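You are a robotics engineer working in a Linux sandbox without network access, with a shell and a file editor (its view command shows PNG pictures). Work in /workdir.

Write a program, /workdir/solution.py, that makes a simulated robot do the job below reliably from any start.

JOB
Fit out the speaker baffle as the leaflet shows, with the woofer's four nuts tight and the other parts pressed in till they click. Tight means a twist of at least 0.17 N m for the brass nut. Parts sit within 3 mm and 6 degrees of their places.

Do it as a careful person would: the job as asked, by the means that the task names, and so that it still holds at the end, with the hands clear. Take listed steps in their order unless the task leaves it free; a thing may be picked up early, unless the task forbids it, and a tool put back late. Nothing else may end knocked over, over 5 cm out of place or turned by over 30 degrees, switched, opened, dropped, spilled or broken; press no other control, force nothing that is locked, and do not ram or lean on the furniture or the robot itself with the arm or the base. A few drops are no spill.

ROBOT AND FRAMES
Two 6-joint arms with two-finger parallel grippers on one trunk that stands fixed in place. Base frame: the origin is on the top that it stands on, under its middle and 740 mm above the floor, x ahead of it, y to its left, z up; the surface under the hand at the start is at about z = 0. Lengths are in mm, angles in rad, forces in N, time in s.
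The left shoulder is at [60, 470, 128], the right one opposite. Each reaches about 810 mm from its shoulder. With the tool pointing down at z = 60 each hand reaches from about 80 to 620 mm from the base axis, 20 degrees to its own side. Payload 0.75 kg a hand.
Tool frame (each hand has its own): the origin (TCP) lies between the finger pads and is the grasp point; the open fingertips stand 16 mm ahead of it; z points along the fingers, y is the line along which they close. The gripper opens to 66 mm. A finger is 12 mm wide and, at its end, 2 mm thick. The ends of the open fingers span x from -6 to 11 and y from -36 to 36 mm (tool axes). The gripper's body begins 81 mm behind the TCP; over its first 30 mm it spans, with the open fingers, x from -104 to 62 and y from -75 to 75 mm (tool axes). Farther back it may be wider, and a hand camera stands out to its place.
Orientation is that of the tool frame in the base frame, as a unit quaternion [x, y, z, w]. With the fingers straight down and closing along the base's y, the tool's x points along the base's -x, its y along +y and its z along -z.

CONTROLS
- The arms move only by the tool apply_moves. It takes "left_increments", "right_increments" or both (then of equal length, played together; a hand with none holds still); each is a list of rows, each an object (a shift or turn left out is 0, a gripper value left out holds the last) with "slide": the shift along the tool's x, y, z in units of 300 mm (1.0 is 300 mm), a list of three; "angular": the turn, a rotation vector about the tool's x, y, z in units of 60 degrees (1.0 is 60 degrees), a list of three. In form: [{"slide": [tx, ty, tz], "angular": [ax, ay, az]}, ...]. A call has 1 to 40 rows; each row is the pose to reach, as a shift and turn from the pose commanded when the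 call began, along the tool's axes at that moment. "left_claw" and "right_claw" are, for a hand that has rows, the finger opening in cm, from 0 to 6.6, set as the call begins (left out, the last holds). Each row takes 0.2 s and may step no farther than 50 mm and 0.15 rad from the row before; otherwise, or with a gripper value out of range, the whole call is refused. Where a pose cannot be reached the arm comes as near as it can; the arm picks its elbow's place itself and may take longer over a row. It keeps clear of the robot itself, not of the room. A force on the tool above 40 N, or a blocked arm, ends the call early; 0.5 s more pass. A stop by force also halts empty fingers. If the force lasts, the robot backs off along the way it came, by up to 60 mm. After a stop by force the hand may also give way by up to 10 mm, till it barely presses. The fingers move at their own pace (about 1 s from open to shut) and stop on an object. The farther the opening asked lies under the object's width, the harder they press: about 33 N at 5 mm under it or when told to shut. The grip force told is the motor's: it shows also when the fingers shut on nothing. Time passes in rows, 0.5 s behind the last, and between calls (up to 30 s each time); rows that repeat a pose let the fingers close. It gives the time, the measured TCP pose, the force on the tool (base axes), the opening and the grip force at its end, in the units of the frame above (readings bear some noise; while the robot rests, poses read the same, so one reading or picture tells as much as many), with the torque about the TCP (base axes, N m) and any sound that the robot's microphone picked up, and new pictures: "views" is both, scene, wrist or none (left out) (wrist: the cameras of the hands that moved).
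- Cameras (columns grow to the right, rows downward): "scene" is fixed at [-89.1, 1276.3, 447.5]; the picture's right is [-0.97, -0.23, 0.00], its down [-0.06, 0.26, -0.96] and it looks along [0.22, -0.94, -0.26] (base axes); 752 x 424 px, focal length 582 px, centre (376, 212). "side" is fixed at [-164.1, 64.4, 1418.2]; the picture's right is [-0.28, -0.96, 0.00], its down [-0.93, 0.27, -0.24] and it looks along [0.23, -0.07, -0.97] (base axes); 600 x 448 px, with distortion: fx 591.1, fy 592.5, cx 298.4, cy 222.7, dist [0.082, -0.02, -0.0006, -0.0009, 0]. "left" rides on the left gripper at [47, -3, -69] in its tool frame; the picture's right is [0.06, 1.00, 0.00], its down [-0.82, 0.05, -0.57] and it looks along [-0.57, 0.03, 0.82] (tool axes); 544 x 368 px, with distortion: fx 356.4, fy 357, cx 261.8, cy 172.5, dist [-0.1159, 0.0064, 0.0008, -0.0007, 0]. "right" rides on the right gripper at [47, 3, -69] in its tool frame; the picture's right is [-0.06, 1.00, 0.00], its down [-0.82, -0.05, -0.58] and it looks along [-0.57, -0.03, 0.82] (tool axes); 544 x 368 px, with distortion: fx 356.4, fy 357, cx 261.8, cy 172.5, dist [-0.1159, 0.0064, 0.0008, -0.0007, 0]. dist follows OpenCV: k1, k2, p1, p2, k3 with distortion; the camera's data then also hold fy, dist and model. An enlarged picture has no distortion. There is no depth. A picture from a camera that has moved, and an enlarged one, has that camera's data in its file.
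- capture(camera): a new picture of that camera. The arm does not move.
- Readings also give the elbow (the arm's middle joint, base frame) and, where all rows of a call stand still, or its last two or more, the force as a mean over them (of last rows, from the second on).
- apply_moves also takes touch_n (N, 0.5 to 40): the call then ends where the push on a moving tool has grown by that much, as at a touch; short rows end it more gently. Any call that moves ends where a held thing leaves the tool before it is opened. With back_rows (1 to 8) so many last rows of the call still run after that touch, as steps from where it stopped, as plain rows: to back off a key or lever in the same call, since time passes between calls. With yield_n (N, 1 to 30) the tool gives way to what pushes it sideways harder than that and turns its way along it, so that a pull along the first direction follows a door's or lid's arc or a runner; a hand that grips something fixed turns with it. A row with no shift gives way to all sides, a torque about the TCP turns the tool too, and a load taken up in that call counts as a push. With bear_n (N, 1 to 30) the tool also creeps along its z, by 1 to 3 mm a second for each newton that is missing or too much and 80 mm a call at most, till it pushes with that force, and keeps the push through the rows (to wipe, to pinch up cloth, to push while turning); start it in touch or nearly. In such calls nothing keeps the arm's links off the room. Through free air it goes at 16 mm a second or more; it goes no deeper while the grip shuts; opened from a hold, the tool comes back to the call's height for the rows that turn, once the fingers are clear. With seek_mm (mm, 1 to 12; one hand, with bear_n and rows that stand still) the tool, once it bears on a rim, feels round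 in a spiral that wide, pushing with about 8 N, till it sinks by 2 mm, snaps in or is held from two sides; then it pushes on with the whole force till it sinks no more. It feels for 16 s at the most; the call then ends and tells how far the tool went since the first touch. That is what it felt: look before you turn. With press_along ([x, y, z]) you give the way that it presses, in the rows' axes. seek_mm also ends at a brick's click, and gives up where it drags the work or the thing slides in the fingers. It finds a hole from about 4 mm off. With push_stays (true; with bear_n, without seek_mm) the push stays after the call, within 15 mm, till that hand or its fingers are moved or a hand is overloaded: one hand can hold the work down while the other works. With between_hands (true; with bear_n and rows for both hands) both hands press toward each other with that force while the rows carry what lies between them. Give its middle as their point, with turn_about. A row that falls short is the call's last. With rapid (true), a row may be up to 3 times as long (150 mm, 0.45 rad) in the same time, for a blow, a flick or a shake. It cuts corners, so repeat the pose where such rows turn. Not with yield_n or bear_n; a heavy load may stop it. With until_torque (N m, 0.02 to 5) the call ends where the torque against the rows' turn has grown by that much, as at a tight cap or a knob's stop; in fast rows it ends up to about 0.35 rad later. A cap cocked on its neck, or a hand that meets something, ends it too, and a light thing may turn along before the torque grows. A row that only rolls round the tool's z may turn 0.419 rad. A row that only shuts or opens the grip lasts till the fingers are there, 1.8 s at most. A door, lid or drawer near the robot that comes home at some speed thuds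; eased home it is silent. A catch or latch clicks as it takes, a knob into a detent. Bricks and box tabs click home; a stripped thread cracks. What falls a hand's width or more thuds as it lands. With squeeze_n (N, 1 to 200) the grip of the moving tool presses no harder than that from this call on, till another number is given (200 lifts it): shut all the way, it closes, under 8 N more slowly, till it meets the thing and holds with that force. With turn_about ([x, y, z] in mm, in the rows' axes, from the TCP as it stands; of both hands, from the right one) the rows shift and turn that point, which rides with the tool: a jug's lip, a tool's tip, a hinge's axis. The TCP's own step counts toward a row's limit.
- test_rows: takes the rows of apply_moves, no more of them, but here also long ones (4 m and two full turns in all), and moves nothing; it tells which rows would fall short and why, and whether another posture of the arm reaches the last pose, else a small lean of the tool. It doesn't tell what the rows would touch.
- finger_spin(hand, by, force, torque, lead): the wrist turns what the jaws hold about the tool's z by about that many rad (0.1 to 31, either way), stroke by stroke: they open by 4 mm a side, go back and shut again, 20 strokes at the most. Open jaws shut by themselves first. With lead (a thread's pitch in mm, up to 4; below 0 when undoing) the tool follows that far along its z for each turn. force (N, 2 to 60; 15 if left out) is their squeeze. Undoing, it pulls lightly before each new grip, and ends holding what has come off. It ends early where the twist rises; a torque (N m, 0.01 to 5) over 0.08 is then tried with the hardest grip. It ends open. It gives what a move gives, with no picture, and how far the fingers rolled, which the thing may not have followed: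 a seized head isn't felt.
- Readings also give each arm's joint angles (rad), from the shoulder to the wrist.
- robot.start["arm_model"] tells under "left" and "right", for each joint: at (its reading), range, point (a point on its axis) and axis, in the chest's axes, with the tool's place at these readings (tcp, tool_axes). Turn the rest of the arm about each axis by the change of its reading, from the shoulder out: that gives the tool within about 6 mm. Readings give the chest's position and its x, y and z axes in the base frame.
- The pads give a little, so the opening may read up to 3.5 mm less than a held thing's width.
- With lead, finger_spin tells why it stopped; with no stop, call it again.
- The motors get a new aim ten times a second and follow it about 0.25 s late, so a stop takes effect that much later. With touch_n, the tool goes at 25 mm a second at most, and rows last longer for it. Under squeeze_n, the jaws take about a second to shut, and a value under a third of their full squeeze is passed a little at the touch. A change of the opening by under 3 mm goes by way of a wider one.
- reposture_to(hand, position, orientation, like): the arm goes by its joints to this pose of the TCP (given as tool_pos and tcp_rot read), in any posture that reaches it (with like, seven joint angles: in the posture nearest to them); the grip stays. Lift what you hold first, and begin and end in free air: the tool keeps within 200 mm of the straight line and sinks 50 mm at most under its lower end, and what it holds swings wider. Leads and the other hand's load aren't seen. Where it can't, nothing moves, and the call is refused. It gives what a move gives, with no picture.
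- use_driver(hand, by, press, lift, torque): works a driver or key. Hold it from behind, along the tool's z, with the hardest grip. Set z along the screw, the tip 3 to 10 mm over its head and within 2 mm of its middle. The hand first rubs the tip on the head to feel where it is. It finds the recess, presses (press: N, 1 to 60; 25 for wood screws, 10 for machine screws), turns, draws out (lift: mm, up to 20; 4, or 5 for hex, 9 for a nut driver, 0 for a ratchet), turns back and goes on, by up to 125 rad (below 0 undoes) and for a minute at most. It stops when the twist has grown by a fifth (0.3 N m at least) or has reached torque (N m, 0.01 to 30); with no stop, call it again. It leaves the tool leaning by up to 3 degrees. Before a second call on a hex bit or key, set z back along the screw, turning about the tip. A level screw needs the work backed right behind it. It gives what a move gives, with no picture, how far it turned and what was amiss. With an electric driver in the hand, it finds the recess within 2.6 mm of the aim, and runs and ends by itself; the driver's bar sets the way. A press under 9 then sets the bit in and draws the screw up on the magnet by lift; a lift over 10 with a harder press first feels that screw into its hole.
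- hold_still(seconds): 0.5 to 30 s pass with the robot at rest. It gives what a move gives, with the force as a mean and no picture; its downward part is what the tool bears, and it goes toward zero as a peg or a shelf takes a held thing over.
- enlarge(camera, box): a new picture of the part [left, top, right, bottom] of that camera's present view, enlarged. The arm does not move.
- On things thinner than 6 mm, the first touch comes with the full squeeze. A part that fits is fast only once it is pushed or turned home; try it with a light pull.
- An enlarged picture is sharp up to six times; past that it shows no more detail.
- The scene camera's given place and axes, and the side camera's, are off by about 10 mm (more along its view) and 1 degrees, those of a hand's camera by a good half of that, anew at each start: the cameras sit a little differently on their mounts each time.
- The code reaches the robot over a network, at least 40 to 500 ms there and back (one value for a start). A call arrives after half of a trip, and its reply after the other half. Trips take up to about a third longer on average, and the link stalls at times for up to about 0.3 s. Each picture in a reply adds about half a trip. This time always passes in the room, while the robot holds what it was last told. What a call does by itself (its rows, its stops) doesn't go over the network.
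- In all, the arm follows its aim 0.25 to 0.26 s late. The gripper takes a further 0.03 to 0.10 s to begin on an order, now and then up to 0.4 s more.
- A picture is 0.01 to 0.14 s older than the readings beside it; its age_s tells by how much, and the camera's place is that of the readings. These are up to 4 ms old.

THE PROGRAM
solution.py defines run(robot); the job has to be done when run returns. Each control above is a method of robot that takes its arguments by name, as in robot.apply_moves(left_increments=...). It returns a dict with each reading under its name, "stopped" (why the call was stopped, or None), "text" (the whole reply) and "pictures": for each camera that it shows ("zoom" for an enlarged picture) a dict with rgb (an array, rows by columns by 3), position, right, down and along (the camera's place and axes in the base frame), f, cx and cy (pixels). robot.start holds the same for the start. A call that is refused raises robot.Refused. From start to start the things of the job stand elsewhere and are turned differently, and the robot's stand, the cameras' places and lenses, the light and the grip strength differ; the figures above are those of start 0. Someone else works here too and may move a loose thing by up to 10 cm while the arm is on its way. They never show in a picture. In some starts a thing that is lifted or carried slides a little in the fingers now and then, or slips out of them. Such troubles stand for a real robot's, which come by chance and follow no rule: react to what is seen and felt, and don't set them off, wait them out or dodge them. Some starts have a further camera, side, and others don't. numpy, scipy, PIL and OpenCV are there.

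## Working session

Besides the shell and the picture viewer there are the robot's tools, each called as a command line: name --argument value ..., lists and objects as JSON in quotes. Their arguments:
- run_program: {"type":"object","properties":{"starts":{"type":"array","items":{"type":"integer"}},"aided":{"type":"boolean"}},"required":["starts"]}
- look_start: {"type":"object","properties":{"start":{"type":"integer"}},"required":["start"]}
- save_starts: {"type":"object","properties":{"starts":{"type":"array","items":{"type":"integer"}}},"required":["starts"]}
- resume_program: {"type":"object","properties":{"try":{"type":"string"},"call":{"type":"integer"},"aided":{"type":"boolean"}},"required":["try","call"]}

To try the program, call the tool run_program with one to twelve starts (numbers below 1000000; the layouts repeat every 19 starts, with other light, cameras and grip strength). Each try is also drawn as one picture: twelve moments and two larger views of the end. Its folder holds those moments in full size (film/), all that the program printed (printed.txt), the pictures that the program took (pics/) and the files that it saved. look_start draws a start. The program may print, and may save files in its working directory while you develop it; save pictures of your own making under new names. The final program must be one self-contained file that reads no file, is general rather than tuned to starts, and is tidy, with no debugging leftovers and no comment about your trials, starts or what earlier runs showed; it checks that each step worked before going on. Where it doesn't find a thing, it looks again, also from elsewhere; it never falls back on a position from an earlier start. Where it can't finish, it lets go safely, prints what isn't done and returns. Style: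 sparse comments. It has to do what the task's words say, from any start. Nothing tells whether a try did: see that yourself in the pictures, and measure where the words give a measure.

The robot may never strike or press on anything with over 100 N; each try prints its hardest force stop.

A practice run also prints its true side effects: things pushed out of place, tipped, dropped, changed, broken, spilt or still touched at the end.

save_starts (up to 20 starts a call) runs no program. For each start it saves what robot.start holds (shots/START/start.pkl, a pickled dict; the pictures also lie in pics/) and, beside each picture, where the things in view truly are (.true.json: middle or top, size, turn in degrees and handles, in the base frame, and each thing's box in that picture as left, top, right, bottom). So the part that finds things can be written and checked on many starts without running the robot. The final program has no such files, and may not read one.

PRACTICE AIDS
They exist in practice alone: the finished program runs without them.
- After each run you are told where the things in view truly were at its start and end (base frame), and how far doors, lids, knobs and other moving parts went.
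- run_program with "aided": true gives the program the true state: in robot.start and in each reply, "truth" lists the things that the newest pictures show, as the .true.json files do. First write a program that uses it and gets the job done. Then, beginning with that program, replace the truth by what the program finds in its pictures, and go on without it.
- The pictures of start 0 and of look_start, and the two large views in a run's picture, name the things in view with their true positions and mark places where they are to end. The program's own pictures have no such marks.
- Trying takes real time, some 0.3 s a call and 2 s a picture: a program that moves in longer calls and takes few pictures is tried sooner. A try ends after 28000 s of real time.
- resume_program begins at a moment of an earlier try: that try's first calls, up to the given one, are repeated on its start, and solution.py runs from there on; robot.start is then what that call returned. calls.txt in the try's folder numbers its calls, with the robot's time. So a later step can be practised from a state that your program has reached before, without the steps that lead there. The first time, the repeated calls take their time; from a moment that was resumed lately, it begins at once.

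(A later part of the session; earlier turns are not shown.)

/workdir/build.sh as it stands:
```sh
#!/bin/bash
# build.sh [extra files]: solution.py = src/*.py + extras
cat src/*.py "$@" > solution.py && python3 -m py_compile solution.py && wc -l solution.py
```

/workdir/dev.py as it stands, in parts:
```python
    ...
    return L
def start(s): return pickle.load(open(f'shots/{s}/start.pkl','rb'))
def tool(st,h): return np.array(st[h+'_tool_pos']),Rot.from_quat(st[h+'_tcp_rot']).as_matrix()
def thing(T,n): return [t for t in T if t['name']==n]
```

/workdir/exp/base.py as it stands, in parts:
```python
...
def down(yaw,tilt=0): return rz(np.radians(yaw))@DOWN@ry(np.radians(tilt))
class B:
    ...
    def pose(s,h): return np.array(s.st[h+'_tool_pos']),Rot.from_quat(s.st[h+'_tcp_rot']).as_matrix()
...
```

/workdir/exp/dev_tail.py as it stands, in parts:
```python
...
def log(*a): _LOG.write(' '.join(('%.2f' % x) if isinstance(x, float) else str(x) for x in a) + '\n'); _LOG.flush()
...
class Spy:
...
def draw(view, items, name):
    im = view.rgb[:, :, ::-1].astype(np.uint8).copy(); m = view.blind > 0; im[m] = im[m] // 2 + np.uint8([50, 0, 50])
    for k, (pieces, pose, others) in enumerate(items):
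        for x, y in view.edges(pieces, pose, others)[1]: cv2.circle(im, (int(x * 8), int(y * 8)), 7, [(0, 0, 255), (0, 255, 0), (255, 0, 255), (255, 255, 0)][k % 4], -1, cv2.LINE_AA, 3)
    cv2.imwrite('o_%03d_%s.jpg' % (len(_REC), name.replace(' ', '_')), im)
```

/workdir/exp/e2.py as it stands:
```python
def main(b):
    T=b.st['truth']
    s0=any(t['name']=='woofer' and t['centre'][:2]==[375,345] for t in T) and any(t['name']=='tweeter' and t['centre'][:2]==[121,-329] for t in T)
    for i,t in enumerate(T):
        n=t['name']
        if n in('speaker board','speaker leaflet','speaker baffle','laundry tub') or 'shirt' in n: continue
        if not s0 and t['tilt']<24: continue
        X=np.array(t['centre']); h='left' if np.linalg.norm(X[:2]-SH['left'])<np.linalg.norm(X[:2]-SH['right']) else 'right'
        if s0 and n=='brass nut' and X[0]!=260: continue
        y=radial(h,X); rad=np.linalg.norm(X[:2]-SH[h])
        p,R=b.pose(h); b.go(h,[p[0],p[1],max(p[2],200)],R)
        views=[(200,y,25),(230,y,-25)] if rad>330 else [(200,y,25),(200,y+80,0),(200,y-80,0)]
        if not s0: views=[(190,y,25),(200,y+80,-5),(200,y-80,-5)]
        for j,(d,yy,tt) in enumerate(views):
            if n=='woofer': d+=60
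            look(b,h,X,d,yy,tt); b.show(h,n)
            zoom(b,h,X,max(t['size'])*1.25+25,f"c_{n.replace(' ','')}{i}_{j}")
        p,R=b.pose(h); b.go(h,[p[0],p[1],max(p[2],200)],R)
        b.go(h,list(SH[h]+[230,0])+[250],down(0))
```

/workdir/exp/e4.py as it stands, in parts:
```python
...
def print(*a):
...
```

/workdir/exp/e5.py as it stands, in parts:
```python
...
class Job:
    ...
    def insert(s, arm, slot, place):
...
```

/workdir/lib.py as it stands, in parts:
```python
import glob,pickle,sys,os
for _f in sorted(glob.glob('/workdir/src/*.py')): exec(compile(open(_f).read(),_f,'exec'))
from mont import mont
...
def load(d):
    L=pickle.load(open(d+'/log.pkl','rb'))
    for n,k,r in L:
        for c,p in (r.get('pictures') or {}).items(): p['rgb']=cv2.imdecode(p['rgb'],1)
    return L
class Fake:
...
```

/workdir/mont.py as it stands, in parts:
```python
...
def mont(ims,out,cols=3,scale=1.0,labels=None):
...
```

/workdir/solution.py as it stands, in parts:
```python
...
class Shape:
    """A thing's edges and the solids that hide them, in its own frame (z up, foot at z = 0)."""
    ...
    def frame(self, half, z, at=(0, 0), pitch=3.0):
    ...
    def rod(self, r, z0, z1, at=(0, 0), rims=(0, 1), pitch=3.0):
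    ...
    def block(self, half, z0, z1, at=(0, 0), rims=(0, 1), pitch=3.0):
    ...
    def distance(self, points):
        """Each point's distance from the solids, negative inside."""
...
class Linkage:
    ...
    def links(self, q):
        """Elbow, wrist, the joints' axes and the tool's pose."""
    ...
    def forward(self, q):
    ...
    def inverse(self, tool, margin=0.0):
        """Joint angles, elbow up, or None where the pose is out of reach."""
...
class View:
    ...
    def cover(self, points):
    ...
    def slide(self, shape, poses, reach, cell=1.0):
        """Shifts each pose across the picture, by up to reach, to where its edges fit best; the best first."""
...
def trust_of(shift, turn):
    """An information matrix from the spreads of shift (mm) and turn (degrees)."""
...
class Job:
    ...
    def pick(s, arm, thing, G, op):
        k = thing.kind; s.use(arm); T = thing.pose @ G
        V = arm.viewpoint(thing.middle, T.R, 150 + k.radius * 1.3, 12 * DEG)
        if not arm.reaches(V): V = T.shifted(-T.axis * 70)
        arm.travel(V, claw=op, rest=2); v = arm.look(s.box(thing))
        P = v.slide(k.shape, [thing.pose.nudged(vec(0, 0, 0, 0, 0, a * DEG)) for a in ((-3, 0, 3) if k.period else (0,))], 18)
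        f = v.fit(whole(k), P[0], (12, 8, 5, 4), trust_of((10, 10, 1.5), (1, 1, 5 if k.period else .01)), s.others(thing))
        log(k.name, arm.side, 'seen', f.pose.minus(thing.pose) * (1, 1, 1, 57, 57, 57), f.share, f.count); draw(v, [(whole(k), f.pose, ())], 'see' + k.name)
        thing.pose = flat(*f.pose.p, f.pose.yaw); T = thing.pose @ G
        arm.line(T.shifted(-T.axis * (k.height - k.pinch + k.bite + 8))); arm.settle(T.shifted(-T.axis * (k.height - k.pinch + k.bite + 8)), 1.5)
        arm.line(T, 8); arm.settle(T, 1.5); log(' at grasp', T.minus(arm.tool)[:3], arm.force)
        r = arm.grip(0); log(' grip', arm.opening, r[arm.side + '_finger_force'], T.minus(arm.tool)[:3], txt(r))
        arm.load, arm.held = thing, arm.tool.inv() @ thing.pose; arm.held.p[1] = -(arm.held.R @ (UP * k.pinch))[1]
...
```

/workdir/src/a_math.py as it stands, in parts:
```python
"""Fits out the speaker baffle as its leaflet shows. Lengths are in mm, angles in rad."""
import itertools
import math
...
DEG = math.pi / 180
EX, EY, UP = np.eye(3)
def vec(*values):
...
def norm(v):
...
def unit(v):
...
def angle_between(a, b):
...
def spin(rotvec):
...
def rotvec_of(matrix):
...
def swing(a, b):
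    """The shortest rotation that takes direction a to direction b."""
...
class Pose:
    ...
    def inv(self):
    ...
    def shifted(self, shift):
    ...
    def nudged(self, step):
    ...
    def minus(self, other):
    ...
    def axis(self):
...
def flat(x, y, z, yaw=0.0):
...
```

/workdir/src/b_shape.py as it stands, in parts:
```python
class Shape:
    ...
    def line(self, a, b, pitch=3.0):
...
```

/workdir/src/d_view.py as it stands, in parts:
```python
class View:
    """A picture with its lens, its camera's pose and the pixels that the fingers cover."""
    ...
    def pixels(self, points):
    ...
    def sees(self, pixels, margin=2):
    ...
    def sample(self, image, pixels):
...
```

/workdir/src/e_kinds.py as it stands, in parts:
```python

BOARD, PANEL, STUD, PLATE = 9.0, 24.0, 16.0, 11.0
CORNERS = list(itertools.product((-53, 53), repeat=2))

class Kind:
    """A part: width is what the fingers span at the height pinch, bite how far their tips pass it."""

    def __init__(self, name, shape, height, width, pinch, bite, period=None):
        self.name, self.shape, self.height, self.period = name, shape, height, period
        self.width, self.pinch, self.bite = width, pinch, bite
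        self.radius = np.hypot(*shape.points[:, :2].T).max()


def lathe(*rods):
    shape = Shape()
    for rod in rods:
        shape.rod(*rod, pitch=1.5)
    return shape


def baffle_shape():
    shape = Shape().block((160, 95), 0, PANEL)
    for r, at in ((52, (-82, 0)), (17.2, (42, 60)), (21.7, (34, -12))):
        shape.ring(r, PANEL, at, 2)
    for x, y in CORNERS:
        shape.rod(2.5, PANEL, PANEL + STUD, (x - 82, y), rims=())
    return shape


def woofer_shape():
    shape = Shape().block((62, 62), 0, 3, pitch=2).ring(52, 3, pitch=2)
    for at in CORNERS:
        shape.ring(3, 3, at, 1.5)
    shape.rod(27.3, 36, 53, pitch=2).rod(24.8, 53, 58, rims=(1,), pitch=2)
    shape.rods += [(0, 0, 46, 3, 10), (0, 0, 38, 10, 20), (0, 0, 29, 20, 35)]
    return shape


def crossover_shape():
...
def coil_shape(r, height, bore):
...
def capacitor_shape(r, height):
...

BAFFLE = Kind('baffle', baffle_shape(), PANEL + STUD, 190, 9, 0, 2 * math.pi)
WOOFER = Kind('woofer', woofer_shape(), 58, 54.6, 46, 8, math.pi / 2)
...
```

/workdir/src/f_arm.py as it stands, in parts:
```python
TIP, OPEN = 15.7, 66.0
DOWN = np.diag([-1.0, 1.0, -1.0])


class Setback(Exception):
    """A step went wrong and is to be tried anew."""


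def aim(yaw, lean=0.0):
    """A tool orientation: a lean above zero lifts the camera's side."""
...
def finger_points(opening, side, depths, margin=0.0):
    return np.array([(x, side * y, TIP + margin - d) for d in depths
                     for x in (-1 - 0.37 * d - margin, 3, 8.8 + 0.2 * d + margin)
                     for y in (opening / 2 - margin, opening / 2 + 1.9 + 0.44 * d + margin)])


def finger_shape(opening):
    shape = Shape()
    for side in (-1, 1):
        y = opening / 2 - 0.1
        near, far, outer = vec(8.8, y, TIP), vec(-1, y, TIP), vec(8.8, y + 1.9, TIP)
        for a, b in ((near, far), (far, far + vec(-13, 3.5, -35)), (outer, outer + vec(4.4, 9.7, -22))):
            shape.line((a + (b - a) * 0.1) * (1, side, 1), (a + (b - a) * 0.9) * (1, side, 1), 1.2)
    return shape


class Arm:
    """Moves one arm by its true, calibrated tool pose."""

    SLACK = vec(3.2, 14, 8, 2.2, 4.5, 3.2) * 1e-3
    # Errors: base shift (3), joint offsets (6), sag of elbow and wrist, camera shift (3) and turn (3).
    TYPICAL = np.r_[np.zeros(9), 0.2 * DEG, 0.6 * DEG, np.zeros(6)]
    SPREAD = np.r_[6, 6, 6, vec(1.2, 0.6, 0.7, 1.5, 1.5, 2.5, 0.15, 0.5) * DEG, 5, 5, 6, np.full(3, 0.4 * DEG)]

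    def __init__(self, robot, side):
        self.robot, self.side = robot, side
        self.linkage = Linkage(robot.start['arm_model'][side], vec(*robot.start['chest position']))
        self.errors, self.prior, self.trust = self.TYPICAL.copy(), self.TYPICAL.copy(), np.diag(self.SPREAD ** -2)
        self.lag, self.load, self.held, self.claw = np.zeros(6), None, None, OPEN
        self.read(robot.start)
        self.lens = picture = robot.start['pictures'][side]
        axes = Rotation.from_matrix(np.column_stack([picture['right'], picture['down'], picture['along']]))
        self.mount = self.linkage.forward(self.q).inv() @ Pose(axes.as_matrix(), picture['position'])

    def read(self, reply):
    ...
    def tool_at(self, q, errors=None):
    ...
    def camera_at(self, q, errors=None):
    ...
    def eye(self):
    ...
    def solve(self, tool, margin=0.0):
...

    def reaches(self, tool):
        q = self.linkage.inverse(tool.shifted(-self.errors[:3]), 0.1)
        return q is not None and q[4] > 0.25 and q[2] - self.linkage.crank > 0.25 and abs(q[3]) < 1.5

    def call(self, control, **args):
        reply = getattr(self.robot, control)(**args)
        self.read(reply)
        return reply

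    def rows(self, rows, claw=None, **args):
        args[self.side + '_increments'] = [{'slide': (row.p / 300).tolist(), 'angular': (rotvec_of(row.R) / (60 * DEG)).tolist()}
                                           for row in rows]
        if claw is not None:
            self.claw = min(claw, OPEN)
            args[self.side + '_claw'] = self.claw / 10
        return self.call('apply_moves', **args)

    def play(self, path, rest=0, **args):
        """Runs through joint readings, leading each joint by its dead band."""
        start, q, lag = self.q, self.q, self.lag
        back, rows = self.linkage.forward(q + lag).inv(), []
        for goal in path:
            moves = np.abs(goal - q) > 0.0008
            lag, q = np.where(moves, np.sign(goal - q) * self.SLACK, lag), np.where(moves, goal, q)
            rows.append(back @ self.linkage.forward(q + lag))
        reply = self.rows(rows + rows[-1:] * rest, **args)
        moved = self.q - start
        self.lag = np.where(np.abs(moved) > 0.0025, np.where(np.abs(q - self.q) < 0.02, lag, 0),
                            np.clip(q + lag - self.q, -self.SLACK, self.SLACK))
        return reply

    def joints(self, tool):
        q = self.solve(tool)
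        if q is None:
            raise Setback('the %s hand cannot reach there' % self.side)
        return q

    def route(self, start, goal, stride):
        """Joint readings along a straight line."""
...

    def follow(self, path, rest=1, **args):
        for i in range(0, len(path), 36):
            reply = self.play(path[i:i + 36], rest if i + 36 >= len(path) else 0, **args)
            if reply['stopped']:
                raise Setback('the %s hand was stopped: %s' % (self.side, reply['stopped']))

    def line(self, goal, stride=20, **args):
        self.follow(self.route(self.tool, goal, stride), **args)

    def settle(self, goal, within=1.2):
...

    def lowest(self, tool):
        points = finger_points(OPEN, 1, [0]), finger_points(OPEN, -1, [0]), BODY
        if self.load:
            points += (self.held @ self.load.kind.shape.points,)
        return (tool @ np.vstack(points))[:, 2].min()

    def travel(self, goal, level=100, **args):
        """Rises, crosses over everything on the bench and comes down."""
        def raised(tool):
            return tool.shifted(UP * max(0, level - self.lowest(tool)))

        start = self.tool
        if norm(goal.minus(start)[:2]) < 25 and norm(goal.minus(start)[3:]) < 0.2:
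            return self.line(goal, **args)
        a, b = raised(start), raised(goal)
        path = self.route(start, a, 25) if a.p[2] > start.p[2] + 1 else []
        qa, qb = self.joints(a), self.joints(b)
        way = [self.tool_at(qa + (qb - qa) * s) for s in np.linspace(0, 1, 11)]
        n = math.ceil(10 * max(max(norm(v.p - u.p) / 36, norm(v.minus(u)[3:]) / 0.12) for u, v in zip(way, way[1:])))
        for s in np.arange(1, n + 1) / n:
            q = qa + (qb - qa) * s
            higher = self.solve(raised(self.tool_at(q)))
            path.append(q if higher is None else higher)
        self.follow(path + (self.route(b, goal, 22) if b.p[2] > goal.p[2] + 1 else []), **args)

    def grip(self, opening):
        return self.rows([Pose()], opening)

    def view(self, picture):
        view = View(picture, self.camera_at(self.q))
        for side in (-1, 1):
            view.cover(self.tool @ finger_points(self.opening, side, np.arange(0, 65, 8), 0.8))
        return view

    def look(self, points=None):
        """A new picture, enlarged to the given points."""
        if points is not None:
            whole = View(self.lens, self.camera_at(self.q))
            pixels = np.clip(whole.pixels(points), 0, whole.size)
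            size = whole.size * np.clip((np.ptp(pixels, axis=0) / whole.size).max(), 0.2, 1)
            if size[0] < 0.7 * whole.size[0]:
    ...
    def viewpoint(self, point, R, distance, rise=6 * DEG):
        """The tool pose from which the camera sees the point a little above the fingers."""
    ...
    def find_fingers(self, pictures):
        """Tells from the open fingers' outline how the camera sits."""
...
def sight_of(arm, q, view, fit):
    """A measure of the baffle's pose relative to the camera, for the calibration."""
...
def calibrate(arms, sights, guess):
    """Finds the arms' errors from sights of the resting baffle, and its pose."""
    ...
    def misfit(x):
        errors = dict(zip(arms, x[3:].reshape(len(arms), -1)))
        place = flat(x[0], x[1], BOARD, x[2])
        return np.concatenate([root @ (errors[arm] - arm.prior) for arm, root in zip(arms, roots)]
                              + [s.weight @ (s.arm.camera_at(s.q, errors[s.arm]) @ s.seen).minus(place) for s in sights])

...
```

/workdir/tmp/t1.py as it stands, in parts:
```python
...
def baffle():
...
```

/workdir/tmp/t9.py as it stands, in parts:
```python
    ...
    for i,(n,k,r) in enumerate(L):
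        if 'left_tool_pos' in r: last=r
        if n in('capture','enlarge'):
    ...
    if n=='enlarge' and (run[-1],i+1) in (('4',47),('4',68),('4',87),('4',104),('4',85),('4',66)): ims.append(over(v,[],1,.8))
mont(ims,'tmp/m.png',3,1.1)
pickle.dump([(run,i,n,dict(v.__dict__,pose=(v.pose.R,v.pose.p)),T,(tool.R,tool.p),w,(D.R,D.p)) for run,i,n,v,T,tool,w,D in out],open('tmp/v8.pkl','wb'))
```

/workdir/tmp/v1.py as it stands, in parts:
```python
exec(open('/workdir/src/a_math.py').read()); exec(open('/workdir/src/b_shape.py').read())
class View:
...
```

```bash
cd /workdir; cat > tmp/t11.py <<'E'
import sys; sys.path.insert(0,'/workdir')
from lib import *
C=[]
for s in range(19):
    d=pickle.load(open(f'shots/{s}/start.pkl','rb')); p=d['pictures']['scene']; v=View(p,Pose(np.column_stack([p['right'],p['down'],p['along']]),p['position']))
    for h in ('left','right'):
        T=Pose(Rotation.from_quat(d[h+'_tcp_rot']).as_matrix(),d[h+'_tool_pos']); e=T.inv()@v.pose.p+vec(0,0,90)
        if v.sees(v.pixels(T@vec(0,0,-170))) and v.sees(v.pixels(T@vec(0,0,20))): C.append((math.acos(abs(unit(e)[1]))/DEG+norm(e)/150,s,h,v,T,e))
ims=[]
for c,s,h,v,T,e in sorted(C,key=lambda c:c[0])[:3]:
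    print(s,h,e)
    x,z=np.meshgrid(np.arange(-140,100,.4),np.arange(-230,40,.4)); im=v.sample(v.rgb,v.pixels(T@np.stack([x,0*x,z],-1)))[:,:,::-1]; im=(255*(im/255)**.5).astype(np.uint8)
    for a in range(-140,100,20): cv2.line(im,(int((a+140)/.4),0),(int((a+140)/.4),700),(0,200,255) if a else (0,0,255),1); cv2.putText(im,str(a),(int((a+140)/.4),670),0,.4,(0,0,255))
    for a in range(-220,40,20): cv2.line(im,(0,int((a+230)/.4)),(700,int((a+230)/.4)),(0,200,255) if a else (0,0,255),1); cv2.putText(im,str(a),(0,int((a+230)/.4)),0,.4,(0,0,255))
    ims.append(im)
mont(ims,'tmp/m.png',3,1)
E
python3 tmp/t11.py
```

```text
12 right [  -8.5  1312.9   -62.11]
17 right [ -79.86 1351.7     0.58]
12 left [ 55.68 438.49 -60.19]
```

View /workdir/tmp/m.png

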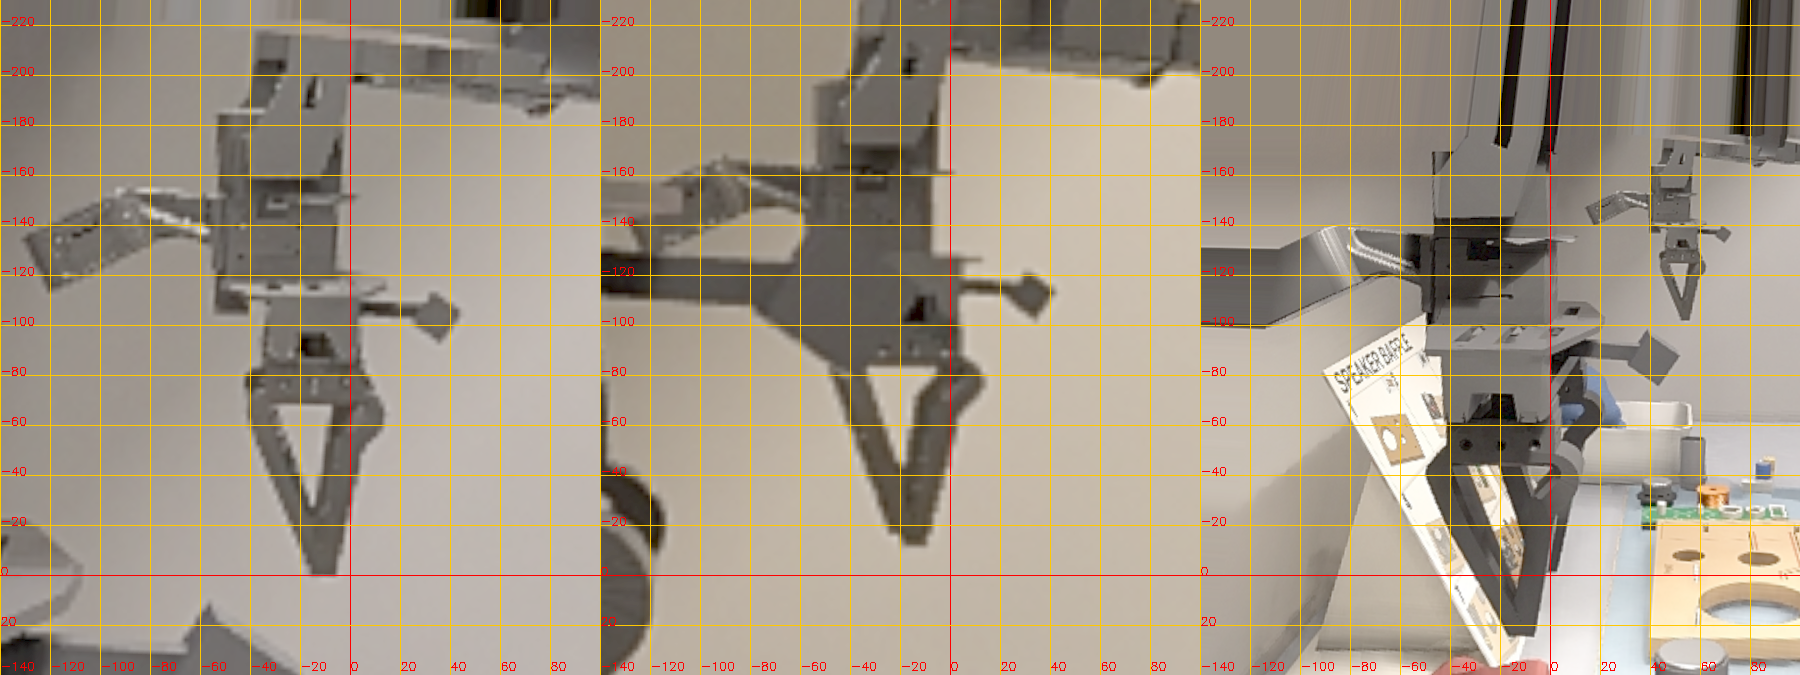

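```bash
cd /workdir; python3 - <<'E'
import re
s=open('src/e_kinds.py').read()
a=s.index('class Kind'); b=s.index('def lathe')
s=s[:a]+'''class Kind:
    """A part. Grips are (turn, width) of the jaws about its axis; the fingertips go down to the height tips."""

    def __init__(self, name, shape, grips, tips, period=None):
        self.name, self.shape, self.tips, self.period = name, shape, tips, period
        self.grips = grips if isinstance(grips, list) else [(turn, grips) for turn in range(0, 360, 15)]
        self.height = max([rod[4] for rod in shape.rods] + [block[5] for block in shape.blocks])
        self.radius = np.hypot(*shape.points[:, :2].T).max()
        self.alone = [(shape, Pose())]


'''+s[b:]
s=s.replace("shape.rod(2.5, PANEL, PANEL + STUD, (x - 82, y), rims=())","shape.rod(2.5, PANEL, PANEL + STUD, (x - 82, y), (), 1).ring(1.7, PANEL + STUD, (x - 82, y), 0.7)")
s=s.replace("shape.ring(3, 3, at, 1.5)","shape.ring(3.3, 3, at, 1.5)")
a=s.index("BAFFLE = Kind"); 
s=s[:a]+'''def nut_shape():
    shape = Shape().rod(7.6, 0, 5.6, pitch=1).rod(10.85, 6.8, 16.2, rims=(0,), pitch=1).rod(10.33, 16.2, 17, rims=(1,), pitch=1)
    return shape.ring(2.85, 17, pitch=0.7).ring(3.88, 0, pitch=0.7)


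def port_shape():
    return lathe((17, 0, 13.7), (20, 13.7, 16.7), (17, 16.7, 66)).ring(14.5, 66, pitch=1.5).ring(14.5, 0, pitch=1.5)


BOARD = Kind('board', Shape().block((380, 125), 0, BOARD_TOP, pitch=6), [], 0, math.pi)
BAFFLE = Kind('baffle', baffle_shape(), [], 0, 2 * math.pi)
WOOFER = Kind('woofer', woofer_shape(), 54.6, 37, math.pi / 2)
NUT = Kind('brass nut', nut_shape(), 21.6, 4)
PORT = Kind('port tube', port_shape(), 34, 22)
TWEETER = Kind('tweeter', lathe((21.5, 0, 9.9), (26, 9.9, 12.8), (18.3, 12.8, 27.8), (16.9, 27.8, 31)), 36.6, 16)
CROSSOVER = Kind('crossover board', crossover_shape(), [(90, 54), (270, 54)], 3, 2 * math.pi)
LARGE_COIL = Kind('large coil', coil_shape(21, 22, 5.1), 42, 4)
SMALL_COIL = Kind('small coil', coil_shape(15, 18, 3.65), 30, 4)
RESISTOR = Kind('resistor', Shape().block((20, 6), 0, 15, pitch=1.5), [(0, 12), (180, 12), (90, 40), (270, 40)], 7, math.pi)
SMALL_CAPACITOR = Kind('small capacitor', capacitor_shape(8, 26), 16, 10)
LARGE_CAPACITOR = Kind('large capacitor', capacitor_shape(11, 34), 22, 11)

# What carries a part, its place on that, and how far above the place it meets its hole, post or stud.
Slot = namedtuple('Slot', 'kind carrier place travel')
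LEAFLET = [
    Slot(WOOFER, BAFFLE, flat(-82, 0, PANEL), STUD),
    *[Slot(NUT, BAFFLE, flat(x - 82, y, PANEL + 7), STUD - 7) for x, y in CORNERS],
    Slot(PORT, BAFFLE, flat(42, 60, PANEL - 13.7), 13.7),
    Slot(TWEETER, BAFFLE, flat(34, -12, PANEL - 9.9), 9.9),
    Slot(CROSSOVER, BAFFLE, flat(120, 0, PANEL), 9),
    Slot(LARGE_COIL, CROSSOVER, flat(0, 63.5, PLATE), 15),
    Slot(SMALL_COIL, CROSSOVER, flat(0, 17.9, PLATE), 11),
    Slot(RESISTOR, CROSSOVER, flat(0, -75.1, PLATE), 4.8),
    Slot(SMALL_CAPACITOR, CROSSOVER, flat(0, -48, PLATE), 7.1),
    Slot(LARGE_CAPACITOR, CROSSOVER, flat(0, -19, PLATE), 7.1),
]


class Thing:
    """A part on the bench; seat is its pose on the baffle once it is fitted."""

    def __init__(self, kind, pose):
        self.kind, self.pose, self.seat = kind, pose, None

    @property
    def middle(self):
        return self.pose @ (UP * self.kind.height / 2)

    def bounds(self, margin):
        points = self.pose @ self.kind.shape.points
        return np.array(list(itertools.product(*zip(points.min(0) - margin, points.max(0) + margin))))
'''
s=s.replace("BOARD, PANEL, STUD, PLATE =","BOARD_TOP, PANEL, STUD, PLATE =")
open('src/e_kinds.py','w').write(s)

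s=open('src/f_arm.py').read()
s=s.replace("flat(x[0], x[1], BOARD, x[2])","flat(x[0], x[1], BOARD_TOP, x[2])")
s=s.replace("np.r_[np.zeros(9), 0.2 * DEG, 0.6 * DEG, np.zeros(6)]","np.r_[np.zeros(9), 0.1 * DEG, 0.15 * DEG, np.zeros(6)]")
s=s.replace("np.r_[6, 6, 6, vec(1.2, 0.6, 0.7, 1.5, 1.5, 2.5, 0.15, 0.5) * DEG,","np.r_[1, 1, 1.5, vec(1, 0.5, 0.6, 2, 2, 2.5, 0.08, 0.25) * DEG,")
s=re.sub(r"BODY = np.array\(.*\n\n","",s)
s=s.replace("class Setback",'''HOUSING = [(x, y, z) for x, z in ((-106, -95), (-118, -118), (-85, -105), (-60, -112), (-85, -140)) for y in (-24, 0, 24)]
BODY = np.array(HOUSING + [(x, y, z) for x, z in ((50, -72), (62, -85), (50, -98)) for y in (-12, 12)]
                + [(x, y, z) for x in (-35, 0, 28) for y in (-75, -40, 0, 40, 75) for z in (-81, -105)], float)


class Setback''').replace("0, -1.0])\n\n\nHOUSING","0, -1.0])\nHOUSING")
s=s.replace("def finger_shape",'''@functools.cache
def gripper_points(opening):
    depths = (0, 4, 9, 15, 22, 30, 40, 52, 65)
    return np.vstack([finger_points(opening, -1, depths), finger_points(opening, 1, depths), BODY])


def finger_shape''')
a=s.index("    def reaches"); b=s.index("    def call")
s=s[:a]+'''    def reaches(self, tool):
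        """Whether the arm gets there with some play left, and clear of itself."""
        tool = tool.shifted(-self.errors[:3])
        q = self.linkage.inverse(tool, 0.1)
        if q is None or q[4] < 0.25 or q[2] - self.linkage.crank < 0.25 or abs(q[3]) > 1.5:
            return False
        elbow, wrist, _, _ = self.linkage.links(q)
        points = tool @ BODY
        for a, b in ((self.linkage.shoulder, elbow), (elbow, wrist)):
            nearest = a + np.outer(np.clip((points - a) @ (b - a) / norm(b - a) ** 2, 0, 1), b - a)
            if np.linalg.norm(points - nearest, axis=1).min() < 55:
                return False
        return True

'''+s[b:]
a=s.index("    def play"); b=s.index("    def joints")
s=s[:a]+'''    def play(self, path, rest=0, touching=False, **args):
        """Runs through joint readings, leading each joint by its dead band."""
        start, q, lag = self.q, self.q, self.lag
        back, rows = self.linkage.forward(q + lag).inv(), []
        for goal in path:
            moves = np.abs(goal - q) > 0.0008
            lag, q = np.where(moves, np.sign(goal - q) * self.SLACK, lag), np.where(moves, goal, q)
            rows.append(back @ self.linkage.forward(q + lag))
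        reply = self.rows(rows + rows[-1:] * rest, **args)
        self.lag = q + lag - self.q
        if reply['stopped']:
            self.lag = np.zeros(6)
        elif not touching:
            self.lag = np.where(np.abs(self.q - start) > 0.0025, lag, np.clip(self.lag, -self.SLACK, self.SLACK))
        return reply

'''+s[b:]
a=s.index("    def lowest"); b=s.index("    def grip(")
s=s[:a]+'''    def lowest(self, tool):
        points = gripper_points(OPEN)
        if self.load:
            points = np.vstack([points, self.held @ self.load.kind.shape.points[::3]])
        return (tool @ points)[:, 2].min()

    def raised(self, tool, level):
        """The pose lifted to clear that level, and drawn in as far as the reach asks."""
        tool = tool.shifted(UP * max(0, level - self.lowest(tool)))
        inward = unit((self.linkage.shoulder - tool.p) * (1, 1, 0))
        for pull in range(0, 120, 5):
            q = self.solve(tool.shifted(inward * pull))
            if q is not None and q[2] - self.linkage.crank > 0.15:
                return tool.shifted(inward * pull)
        return tool

    def travel(self, goal, level, **args):
        """Rises, crosses at that level and comes down."""
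        start = self.tool
        if norm(goal.minus(start)[:2]) < 25 and norm(goal.minus(start)[3:]) < 0.2:
            return self.line(goal, **args)
        a, b = self.raised(start, level), self.raised(goal, level)
        path = self.route(start, a, 25) if a.p[2] > start.p[2] + 1 else []
        qa, qb = self.joints(a), self.joints(b)
        way = [self.tool_at(qa + (qb - qa) * s) for s in np.linspace(0, 1, 11)]
        n = math.ceil(10 * max(max(norm(v.p - u.p) / 38, norm(v.minus(u)[3:]) / 0.12) for u, v in zip(way, way[1:])))
        for s in np.arange(1, n + 1) / n:
            q = qa + (qb - qa) * s
            higher = self.solve(self.raised(self.tool_at(q), level))
            path.append(q if higher is None else higher)
        self.follow(path + (self.route(b, goal, 22) if b.p[2] > goal.p[2] + 1 else []), **args)

    def roll(self, by, stride, claw=None, wait=0, **args):
        """Turns the last joint alone."""
        n = math.ceil(abs(by) / stride)
        return self.rows([Pose()] * wait + [Pose(spin(UP * by * i / n)) for i in range(1, n + 1)], claw, **args)

    def press(self, force, seconds):
        reply = self.rows([Pose()] * round(seconds * 5), bear_n=force, press_along=(-UP @ self.linkage.forward(self.q).R).tolist())
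        self.lag = np.zeros(6)
        return reply

'''+s[b:]
s=s.replace('''    def follow(self, path, rest=1, **args):
        for i in range(0, len(path), 36):
            reply = self.play(path[i:i + 36], rest if i + 36 >= len(path) else 0, **args)
''','''    def follow(self, path, rest=1, **args):
        steps = []
        for a, b in zip([self.q] + path, path):
            step = self.linkage.forward(b).minus(self.linkage.forward(a))
            n = math.ceil(max(norm(step[:3]) / 40, norm(step[3:]) / 0.125, 1))
            steps += [a + (b - a) * i / n for i in range(1, n + 1)]
        for i in range(0, len(steps), 36):
            reply = self.play(steps[i:i + 36], rest if i + 36 >= len(steps) else 0, **args)
''')
s=s.replace('''    def view(self, picture):
        view = View(picture, self.camera_at(self.q))
        for side in (-1, 1):
            view.cover(self.tool @ finger_points(self.opening, side, np.arange(0, 65, 8), 0.8))
''','''    def view(self, picture, q=None):
        q = self.q if q is None else q
        view = View(picture, self.camera_at(q))
        for side in (-1, 1):
            view.cover(self.tool_at(q) @ finger_points(self.opening, side, np.arange(0, 65, 8), 0.8))
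        trace(self, view, q)
''')
s=s.replace("for y in (opening / 2 - margin, opening","for y in (opening / 2 + 0.06 * d - margin, opening")
open('src/f_arm.py','w').write(s)
s=open('src/a_math.py').read().replace("import itertools","import functools\nimport itertools"); open('src/a_math.py','w').write(s)
E
cat > src/g_bench.py <<'E'


def attitudes(kind, step=20):
    """Orientations that cover every way in which the part may lie."""
    found = []
    for tilt in np.linspace(0, math.pi, round(180 / step / 2) * 2 + 1):
        for heading in np.linspace(0, 2 * math.pi, max(1, round(360 / step * math.sin(tilt))), endpoint=False):
            tipped = spin(vec(math.cos(heading), math.sin(heading), 0) * tilt)
            found += [tipped @ spin(UP * turn) for turn in np.arange(0, (kind.period or 0.1) - 0.01, step * DEG)]
    return found


def resting(kind, R, x, y, ground):
    """The pose with that orientation whose middle lies over x, y."""
    middle = R[:, 2] * kind.height / 2
    return Pose(R, (x - middle[0], y - middle[1], ground - (kind.shape.points @ R[2]).min()))


def untwisted(kind, pose):
    """The same pose of a round part, with its y axis level."""
    if kind.period:
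        return pose
    return Pose(spin(UP * math.atan2(pose.axis[1], pose.axis[0])) @ spin(EY * pose.tilt), pose.p)


class Bench:
    """What is known of the things on the bench."""

    def __init__(self, arms):
        self.parts, self.board, self.baffle = [], None, None
        self.fixtures = Shape().rod(55, 0, 400, (-10, 0))
        for arm in arms:
            self.fixtures.rod(100, 0, 9, arm.linkage.shoulder[:2]).rod(65, 0, 170, arm.linkage.shoulder[:2])

    @property
    def things(self):
        return self.parts + [thing for thing in (self.baffle, self.board) if thing]

    @property
    def fitted(self):
        return [part for part in self.parts if part.seat]

    def carrier(self, slot):
        return next(thing for thing in self.fitted + [self.baffle] if thing.kind is slot.carrier)

    def move_baffle(self, pose):
        self.baffle.pose = pose
        for part in self.fitted:
            part.pose = pose @ part.seat

    def around(self, point, reach, skip=()):
        return [thing for thing in self.things
                if thing not in skip and norm((thing.middle - point)[:2]) < thing.kind.radius + reach]

    def screens(self, point, skip):
        return [(thing.kind.shape, thing.pose) for thing in self.around(point, 200, [self.board, *skip])]

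    def ground(self, point):
        """The height of the surface under a point."""
        for thing, half, top in ((self.baffle, (160, 95), BOARD_TOP + PANEL), (self.board, (380, 125), BOARD_TOP)):
            if thing and (np.abs(thing.pose.inv() @ point)[:2] < half).all():
                return top
        return 0.0

    def room(self, points, skip=None):
        """The least gap between these points and anything else; the leaflet leans behind the board."""
        gaps = [points[:, 2].min(), self.fixtures.distance(points).min()]
        if self.board:
            behind = (points - self.board.pose.p) @ self.board.pose.R[:, 1] * np.sign(self.board.pose.R[0, 1])
            gaps.append(((158 + 0.7 * points[:, 2] - behind) * 0.8).min())
        for thing in self.around(points[0], 170, [skip]):
            gaps.append(thing.kind.shape.distance(thing.pose.inv() @ points).min())
        return min(gaps)

    def level(self, a, b, skip):
        """A height at which a hand or its load passes over everything between two points."""
        near = {thing for s in np.linspace(0, 1, 8) for thing in self.around(a + (b - a) * s, 170, [skip])}
        return max([45] + [thing.bounds(0)[:, 2].max() for thing in near]) + 25

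    def spots(self, thing):
        """Free, flat places where a part can be set down."""
        size = max(thing.kind.radius, thing.kind.height / 2)
        ring = np.array([(math.cos(a), math.sin(a), 0) for a in np.arange(12) * math.pi / 6] + [(0, 0, 0)])
        for x, y in itertools.product(range(110, 440, 20), range(-560, 561, 20)):
            grounds = {self.ground(point) for point in vec(x, y, 0) + ring * (size + 10)}
            if grounds in ({0.0}, {BOARD_TOP}):
                spot = vec(x, y, min(grounds))
                if self.room(spot + ring * (size + 25) + UP * 12, thing) > 2:
                    yield spot


Plan = namedtuple('Plan', 'cost arm grasp width goal final')
LEANS = (0, -12, 12, -24, 24, -40, 40, -50, 50, -65, 65, -90, 90, -128, 128, -140, 140, 180)


class Planner:
    """Chooses the arm and grasp for a part, and whether it goes straight to its slot or is first set down."""

    def __init__(self, bench, arms):
        self.bench, self.arms, self.failed = bench, arms, []

    def effort(self, arm, tool, opening, skip):
        if tool.axis[2] > -0.45 or not (arm.reaches(tool) and arm.reaches(tool.shifted(UP * 30 - tool.axis * 30))):
            return math.inf
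        room = self.bench.room(tool @ gripper_points(min(opening, OPEN)), skip)
        if room < 0.5:
            return math.inf
        q = arm.solve(tool)
        repeats = sum(norm(tool.minus(other) * (1, 1, 1, 60, 60, 60)) < 25 for other in self.failed)
        return 3 / min(room, 8) + 0.2 * abs(q[5]) + 0.3 * abs(q[3]) + 0.3 / q[2] + 1.5 * repeats

    def grasp(self, thing, turn, lean):
        """The tool's pose in the part's frame."""
        kind, R = thing.kind, aim(turn * DEG, lean * DEG)
        if abs(lean) <= 24:
            bite = min(kind.height - kind.tips - abs(lean) * 0.1, 24) / 2
            pinch = kind.tips + abs(lean) * 0.1 + bite
        else:
            bite = min(kind.radius * 0.5, kind.height * 0.3, 8)
            pinch = max(kind.height * 0.55, (kind.height + kind.tips) / 2)
        return Pose(R, UP * pinch - R @ vec(2 if abs(lean) <= 24 else 3, 0, TIP - bite))

    def picks(self, thing):
        """The best pick of each family that leads to the same choice of placings."""
        best = {}
        for (turn, width), lean in itertools.product(thing.kind.grips, LEANS):
            grasp = self.grasp(thing, turn, lean)
            tool = thing.pose @ grasp
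            if abs(tool.R[2, 1]) > (0.55 if abs(lean) <= 24 else 0.12) or (width == 12 and abs(lean) > 12):
                continue
            for arm in self.arms:
                cost = self.effort(arm, tool, width + 14, thing) + min(abs(lean), 36) / 15 + (width == 40)
                family = arm, lean, round(turn % ((thing.kind.period or DEG) / DEG))
                if cost < best.get(family, (math.inf,))[0]:
                    best[family] = cost, arm, grasp, width, lean
        return sorted(best.values(), key=lambda pick: pick[0])

    def placing(self, pick, thing, poses, final):
        cost, arm, grasp, width, _ = pick
        return min((Plan(cost + self.effort(arm, pose @ grasp, width + 8, thing), arm, grasp, width, goal, final)
                    for pose, goal in poses), key=lambda plan: plan.cost)

    def plan(self, thing, slot):
        kind, carrier = thing.kind, self.bench.carrier(slot)
        picks = self.picks(thing)
        turns = np.arange(0, 2 * math.pi - 0.01, kind.period or 15 * DEG)
        places = [(carrier.pose @ place, place) for place in (slot.place @ flat(0, 0, 0, turn) for turn in turns)]
        direct = [self.placing(pick, thing, places, True) for pick in picks if abs(pick[4]) <= (0 if kind is NUT else 24)]
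        if direct and min(plan.cost for plan in direct) < math.inf:
            return min(direct, key=lambda plan: plan.cost)
        return self.relay(thing, picks, places)

    def relay(self, thing, picks, places):
        """Stands the part up, or else lays it down, within reach of an arm that can fit it."""
        kind = thing.kind
        upright = self.grasp(thing, kind.grips[0][0], 0)
        ease = {arm: min(self.placing((0, arm, self.grasp(thing, turn, lean), width, lean), thing, places, True).cost + abs(lean)
                         for turn, width in kind.grips[:2] for lean in (0, -12, 12)) for arm in self.arms}
        finisher = min(ease, key=ease.get)
        target = places[0][0].p
        spots = [spot for spot in self.bench.spots(thing)
                 if 220 < norm((spot - finisher.linkage.shoulder)[:2]) < 545]
        spots.sort(key=lambda spot: norm(spot - thing.middle) + 0.7 * norm(spot - target))
        for standing in (True, False):
            for pick in picks[:8]:
                _, arm, grasp, _, lean = pick
                if (abs(lean) <= 50) != standing:
                    continue
                tipped = np.eye(3) if standing else spin(grasp.R[:, 1] * -np.sign(lean) * math.pi / 2)
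                near = [spot for spot in spots if norm((spot - arm.linkage.shoulder)[:2]) < 560]
                for spot in near[:120:4]:
                    poses = [resting(kind, spin(UP * yaw) @ tipped, *spot) for yaw in np.arange(18) * 20 * DEG]
                    plan = self.placing(pick, thing, zip(poses, poses), False)
                    if plan.cost < pick[0] + 2.5:
                        return plan
        return None
E
cat > src/h_job.py <<'E'


class Job:
    def __init__(self, robot):
        self.robot = robot
        self.arms = [Arm(robot, side) for side in ('left', 'right')]
        self.bench = Bench(self.arms)
        self.planner = Planner(self.bench, self.arms)
        self.busy = set(self.arms)

    def park(self, arm):
        arm.travel(Pose(aim(0, 20 * DEG), arm.linkage.shoulder * (1, 1, 0) + (210, 0, 250)), 130, claw=OPEN)
        self.busy.discard(arm)

    def go(self, arm, goal, **args):
        for other in self.busy - {arm}:
            self.park(other)
        self.busy.add(arm)
        level = self.bench.level(arm.tool.p, goal.p, arm.load) if self.bench.parts else 130
        arm.travel(goal, level, rest=2, **args)

    def outlook(self, arm, point, distance, like=None, slant=20 * DEG):
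        """The best tool pose from which to see a point."""
        choices = []
        for yaw, lean in itertools.product(np.arange(-180, 180, 20) * DEG, np.arange(-36, 37, 12) * DEG):
            choices.append(aim(yaw, lean))
        found = []
        for R in choices + ([like] if like is not None else []):
            tool = arm.viewpoint(point, R, distance, 12 * DEG)
            steep = angle_between(tool @ arm.eye.p - point, UP)
            if steep < 50 * DEG and arm.reaches(tool):
                turn = abs(arm.solve(tool)[5]) * 0.2 if like is None else norm(rotvec_of(R @ like.T)) * 0.5
                found.append((abs(steep - slant) + turn, tool))
        for _, tool in sorted(found, key=lambda f: f[0]):
            if self.bench.room(tool @ gripper_points(OPEN)) > 12:
                return tool
        return None

    def recognise(self, view, thing, reach):
        """The part's pose near where it is thought to be, whichever way it lies."""
        kind, middle = thing.kind, thing.middle
        others = self.bench.screens(middle, [thing])
        turns = attitudes(kind) if kind.radius < 50 else [spin(UP * a * DEG) @ thing.pose.R for a in range(-6, 7, 3)]
        turns = hint(thing, turns)
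        poses = view.slide(kind.shape, [resting(kind, R, *middle[:2], self.bench.ground(middle)) for R in turns], reach)
        fits = [view.fit(kind.alone, pose, (14, 9, 6, 4), trust_of(8, 12), others) for pose in poses[:6]]
        fit = max(fits, key=lambda f: (f.share - 0.3) * f.count)
        if fit.pose.tilt < 4 * DEG:
            level = flat(*fit.pose.p, fit.pose.yaw)
            fit = view.fit(kind.alone, level, (4, 4), trust_of(3, (0.3, 0.3, 3)), others)
        log(' recognise', kind.name, 'moved', Thing(kind, fit.pose).middle - middle, 'foot', fit.pose.p, 'tilt', fit.pose.tilt / DEG, fit.share, fit.count)
        draw(view, [(kind.alone, fit.pose, others)], 'see' + kind.name)
        return fit

    def inspect(self, thing, arm, like=None):
        view_from = self.outlook(arm, thing.middle, 125 + 1.5 * max(thing.kind.radius, thing.kind.height / 2), like)
        if view_from is None:
            raise Setback('no view of the %s' % thing.kind.name)
        self.go(arm, view_from, claw=OPEN)
        fit = self.recognise(arm.look(thing.bounds(16)), thing, 18)
        if fit.share < 0.45:
            raise Setback('the %s is not where it was' % thing.kind.name)
        thing.pose = untwisted(thing.kind, fit.pose)

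    def pick(self, thing, plan):
        arm, kind = plan.arm, thing.kind
        tool = thing.pose @ plan.grasp
        above = ((thing.pose @ kind.shape.points - tool.p) @ -tool.axis).max() + TIP + 10
        start = tool.shifted(-tool.axis * above)
        self.go(arm, start, claw=plan.width + 14)
        view = arm.look(thing.bounds(8))
        fit = view.fit(kind.alone, thing.pose, (12, 8, 5), trust_of(1.5, 1.5), self.bench.screens(thing.middle, [thing]))
        log(' before grasp', fit.pose.minus(thing.pose) * (1, 1, 1, 57, 57, 57), fit.share, fit.count)
        draw(view, [(kind.alone, fit.pose, ())], 'pre' + kind.name)
        if fit.count > 20 and fit.share < 0.35:
            raise Setback('the %s has moved' % kind.name)
        tool = tool.shifted(Thing(kind, fit.pose).middle - thing.middle)
        thing.pose = fit.pose
        arm.settle(tool.shifted(-tool.axis * above), 2.5)
        arm.line(tool, 7)
        arm.settle(tool, 1.5)
        arm.grip(0)
        log(' gripped', arm.opening, 'of', plan.width, tool.minus(arm.tool)[:3])
        if abs(arm.opening - plan.width + 1) > 4:
            raise Setback('the fingers missed the %s' % kind.name)
        held = arm.tool.inv() @ thing.pose
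        middle = held @ (UP * kind.height / 2)
        closing = held.R @ plan.grasp.R[:, 1] if kind.period else unit(EY - held.axis * held.axis[1])
        R = swing(closing, EY) @ held.R
        arm.load, arm.held = thing, Pose(R, middle * (1, 0, 1) - R[:, 2] * kind.height / 2)
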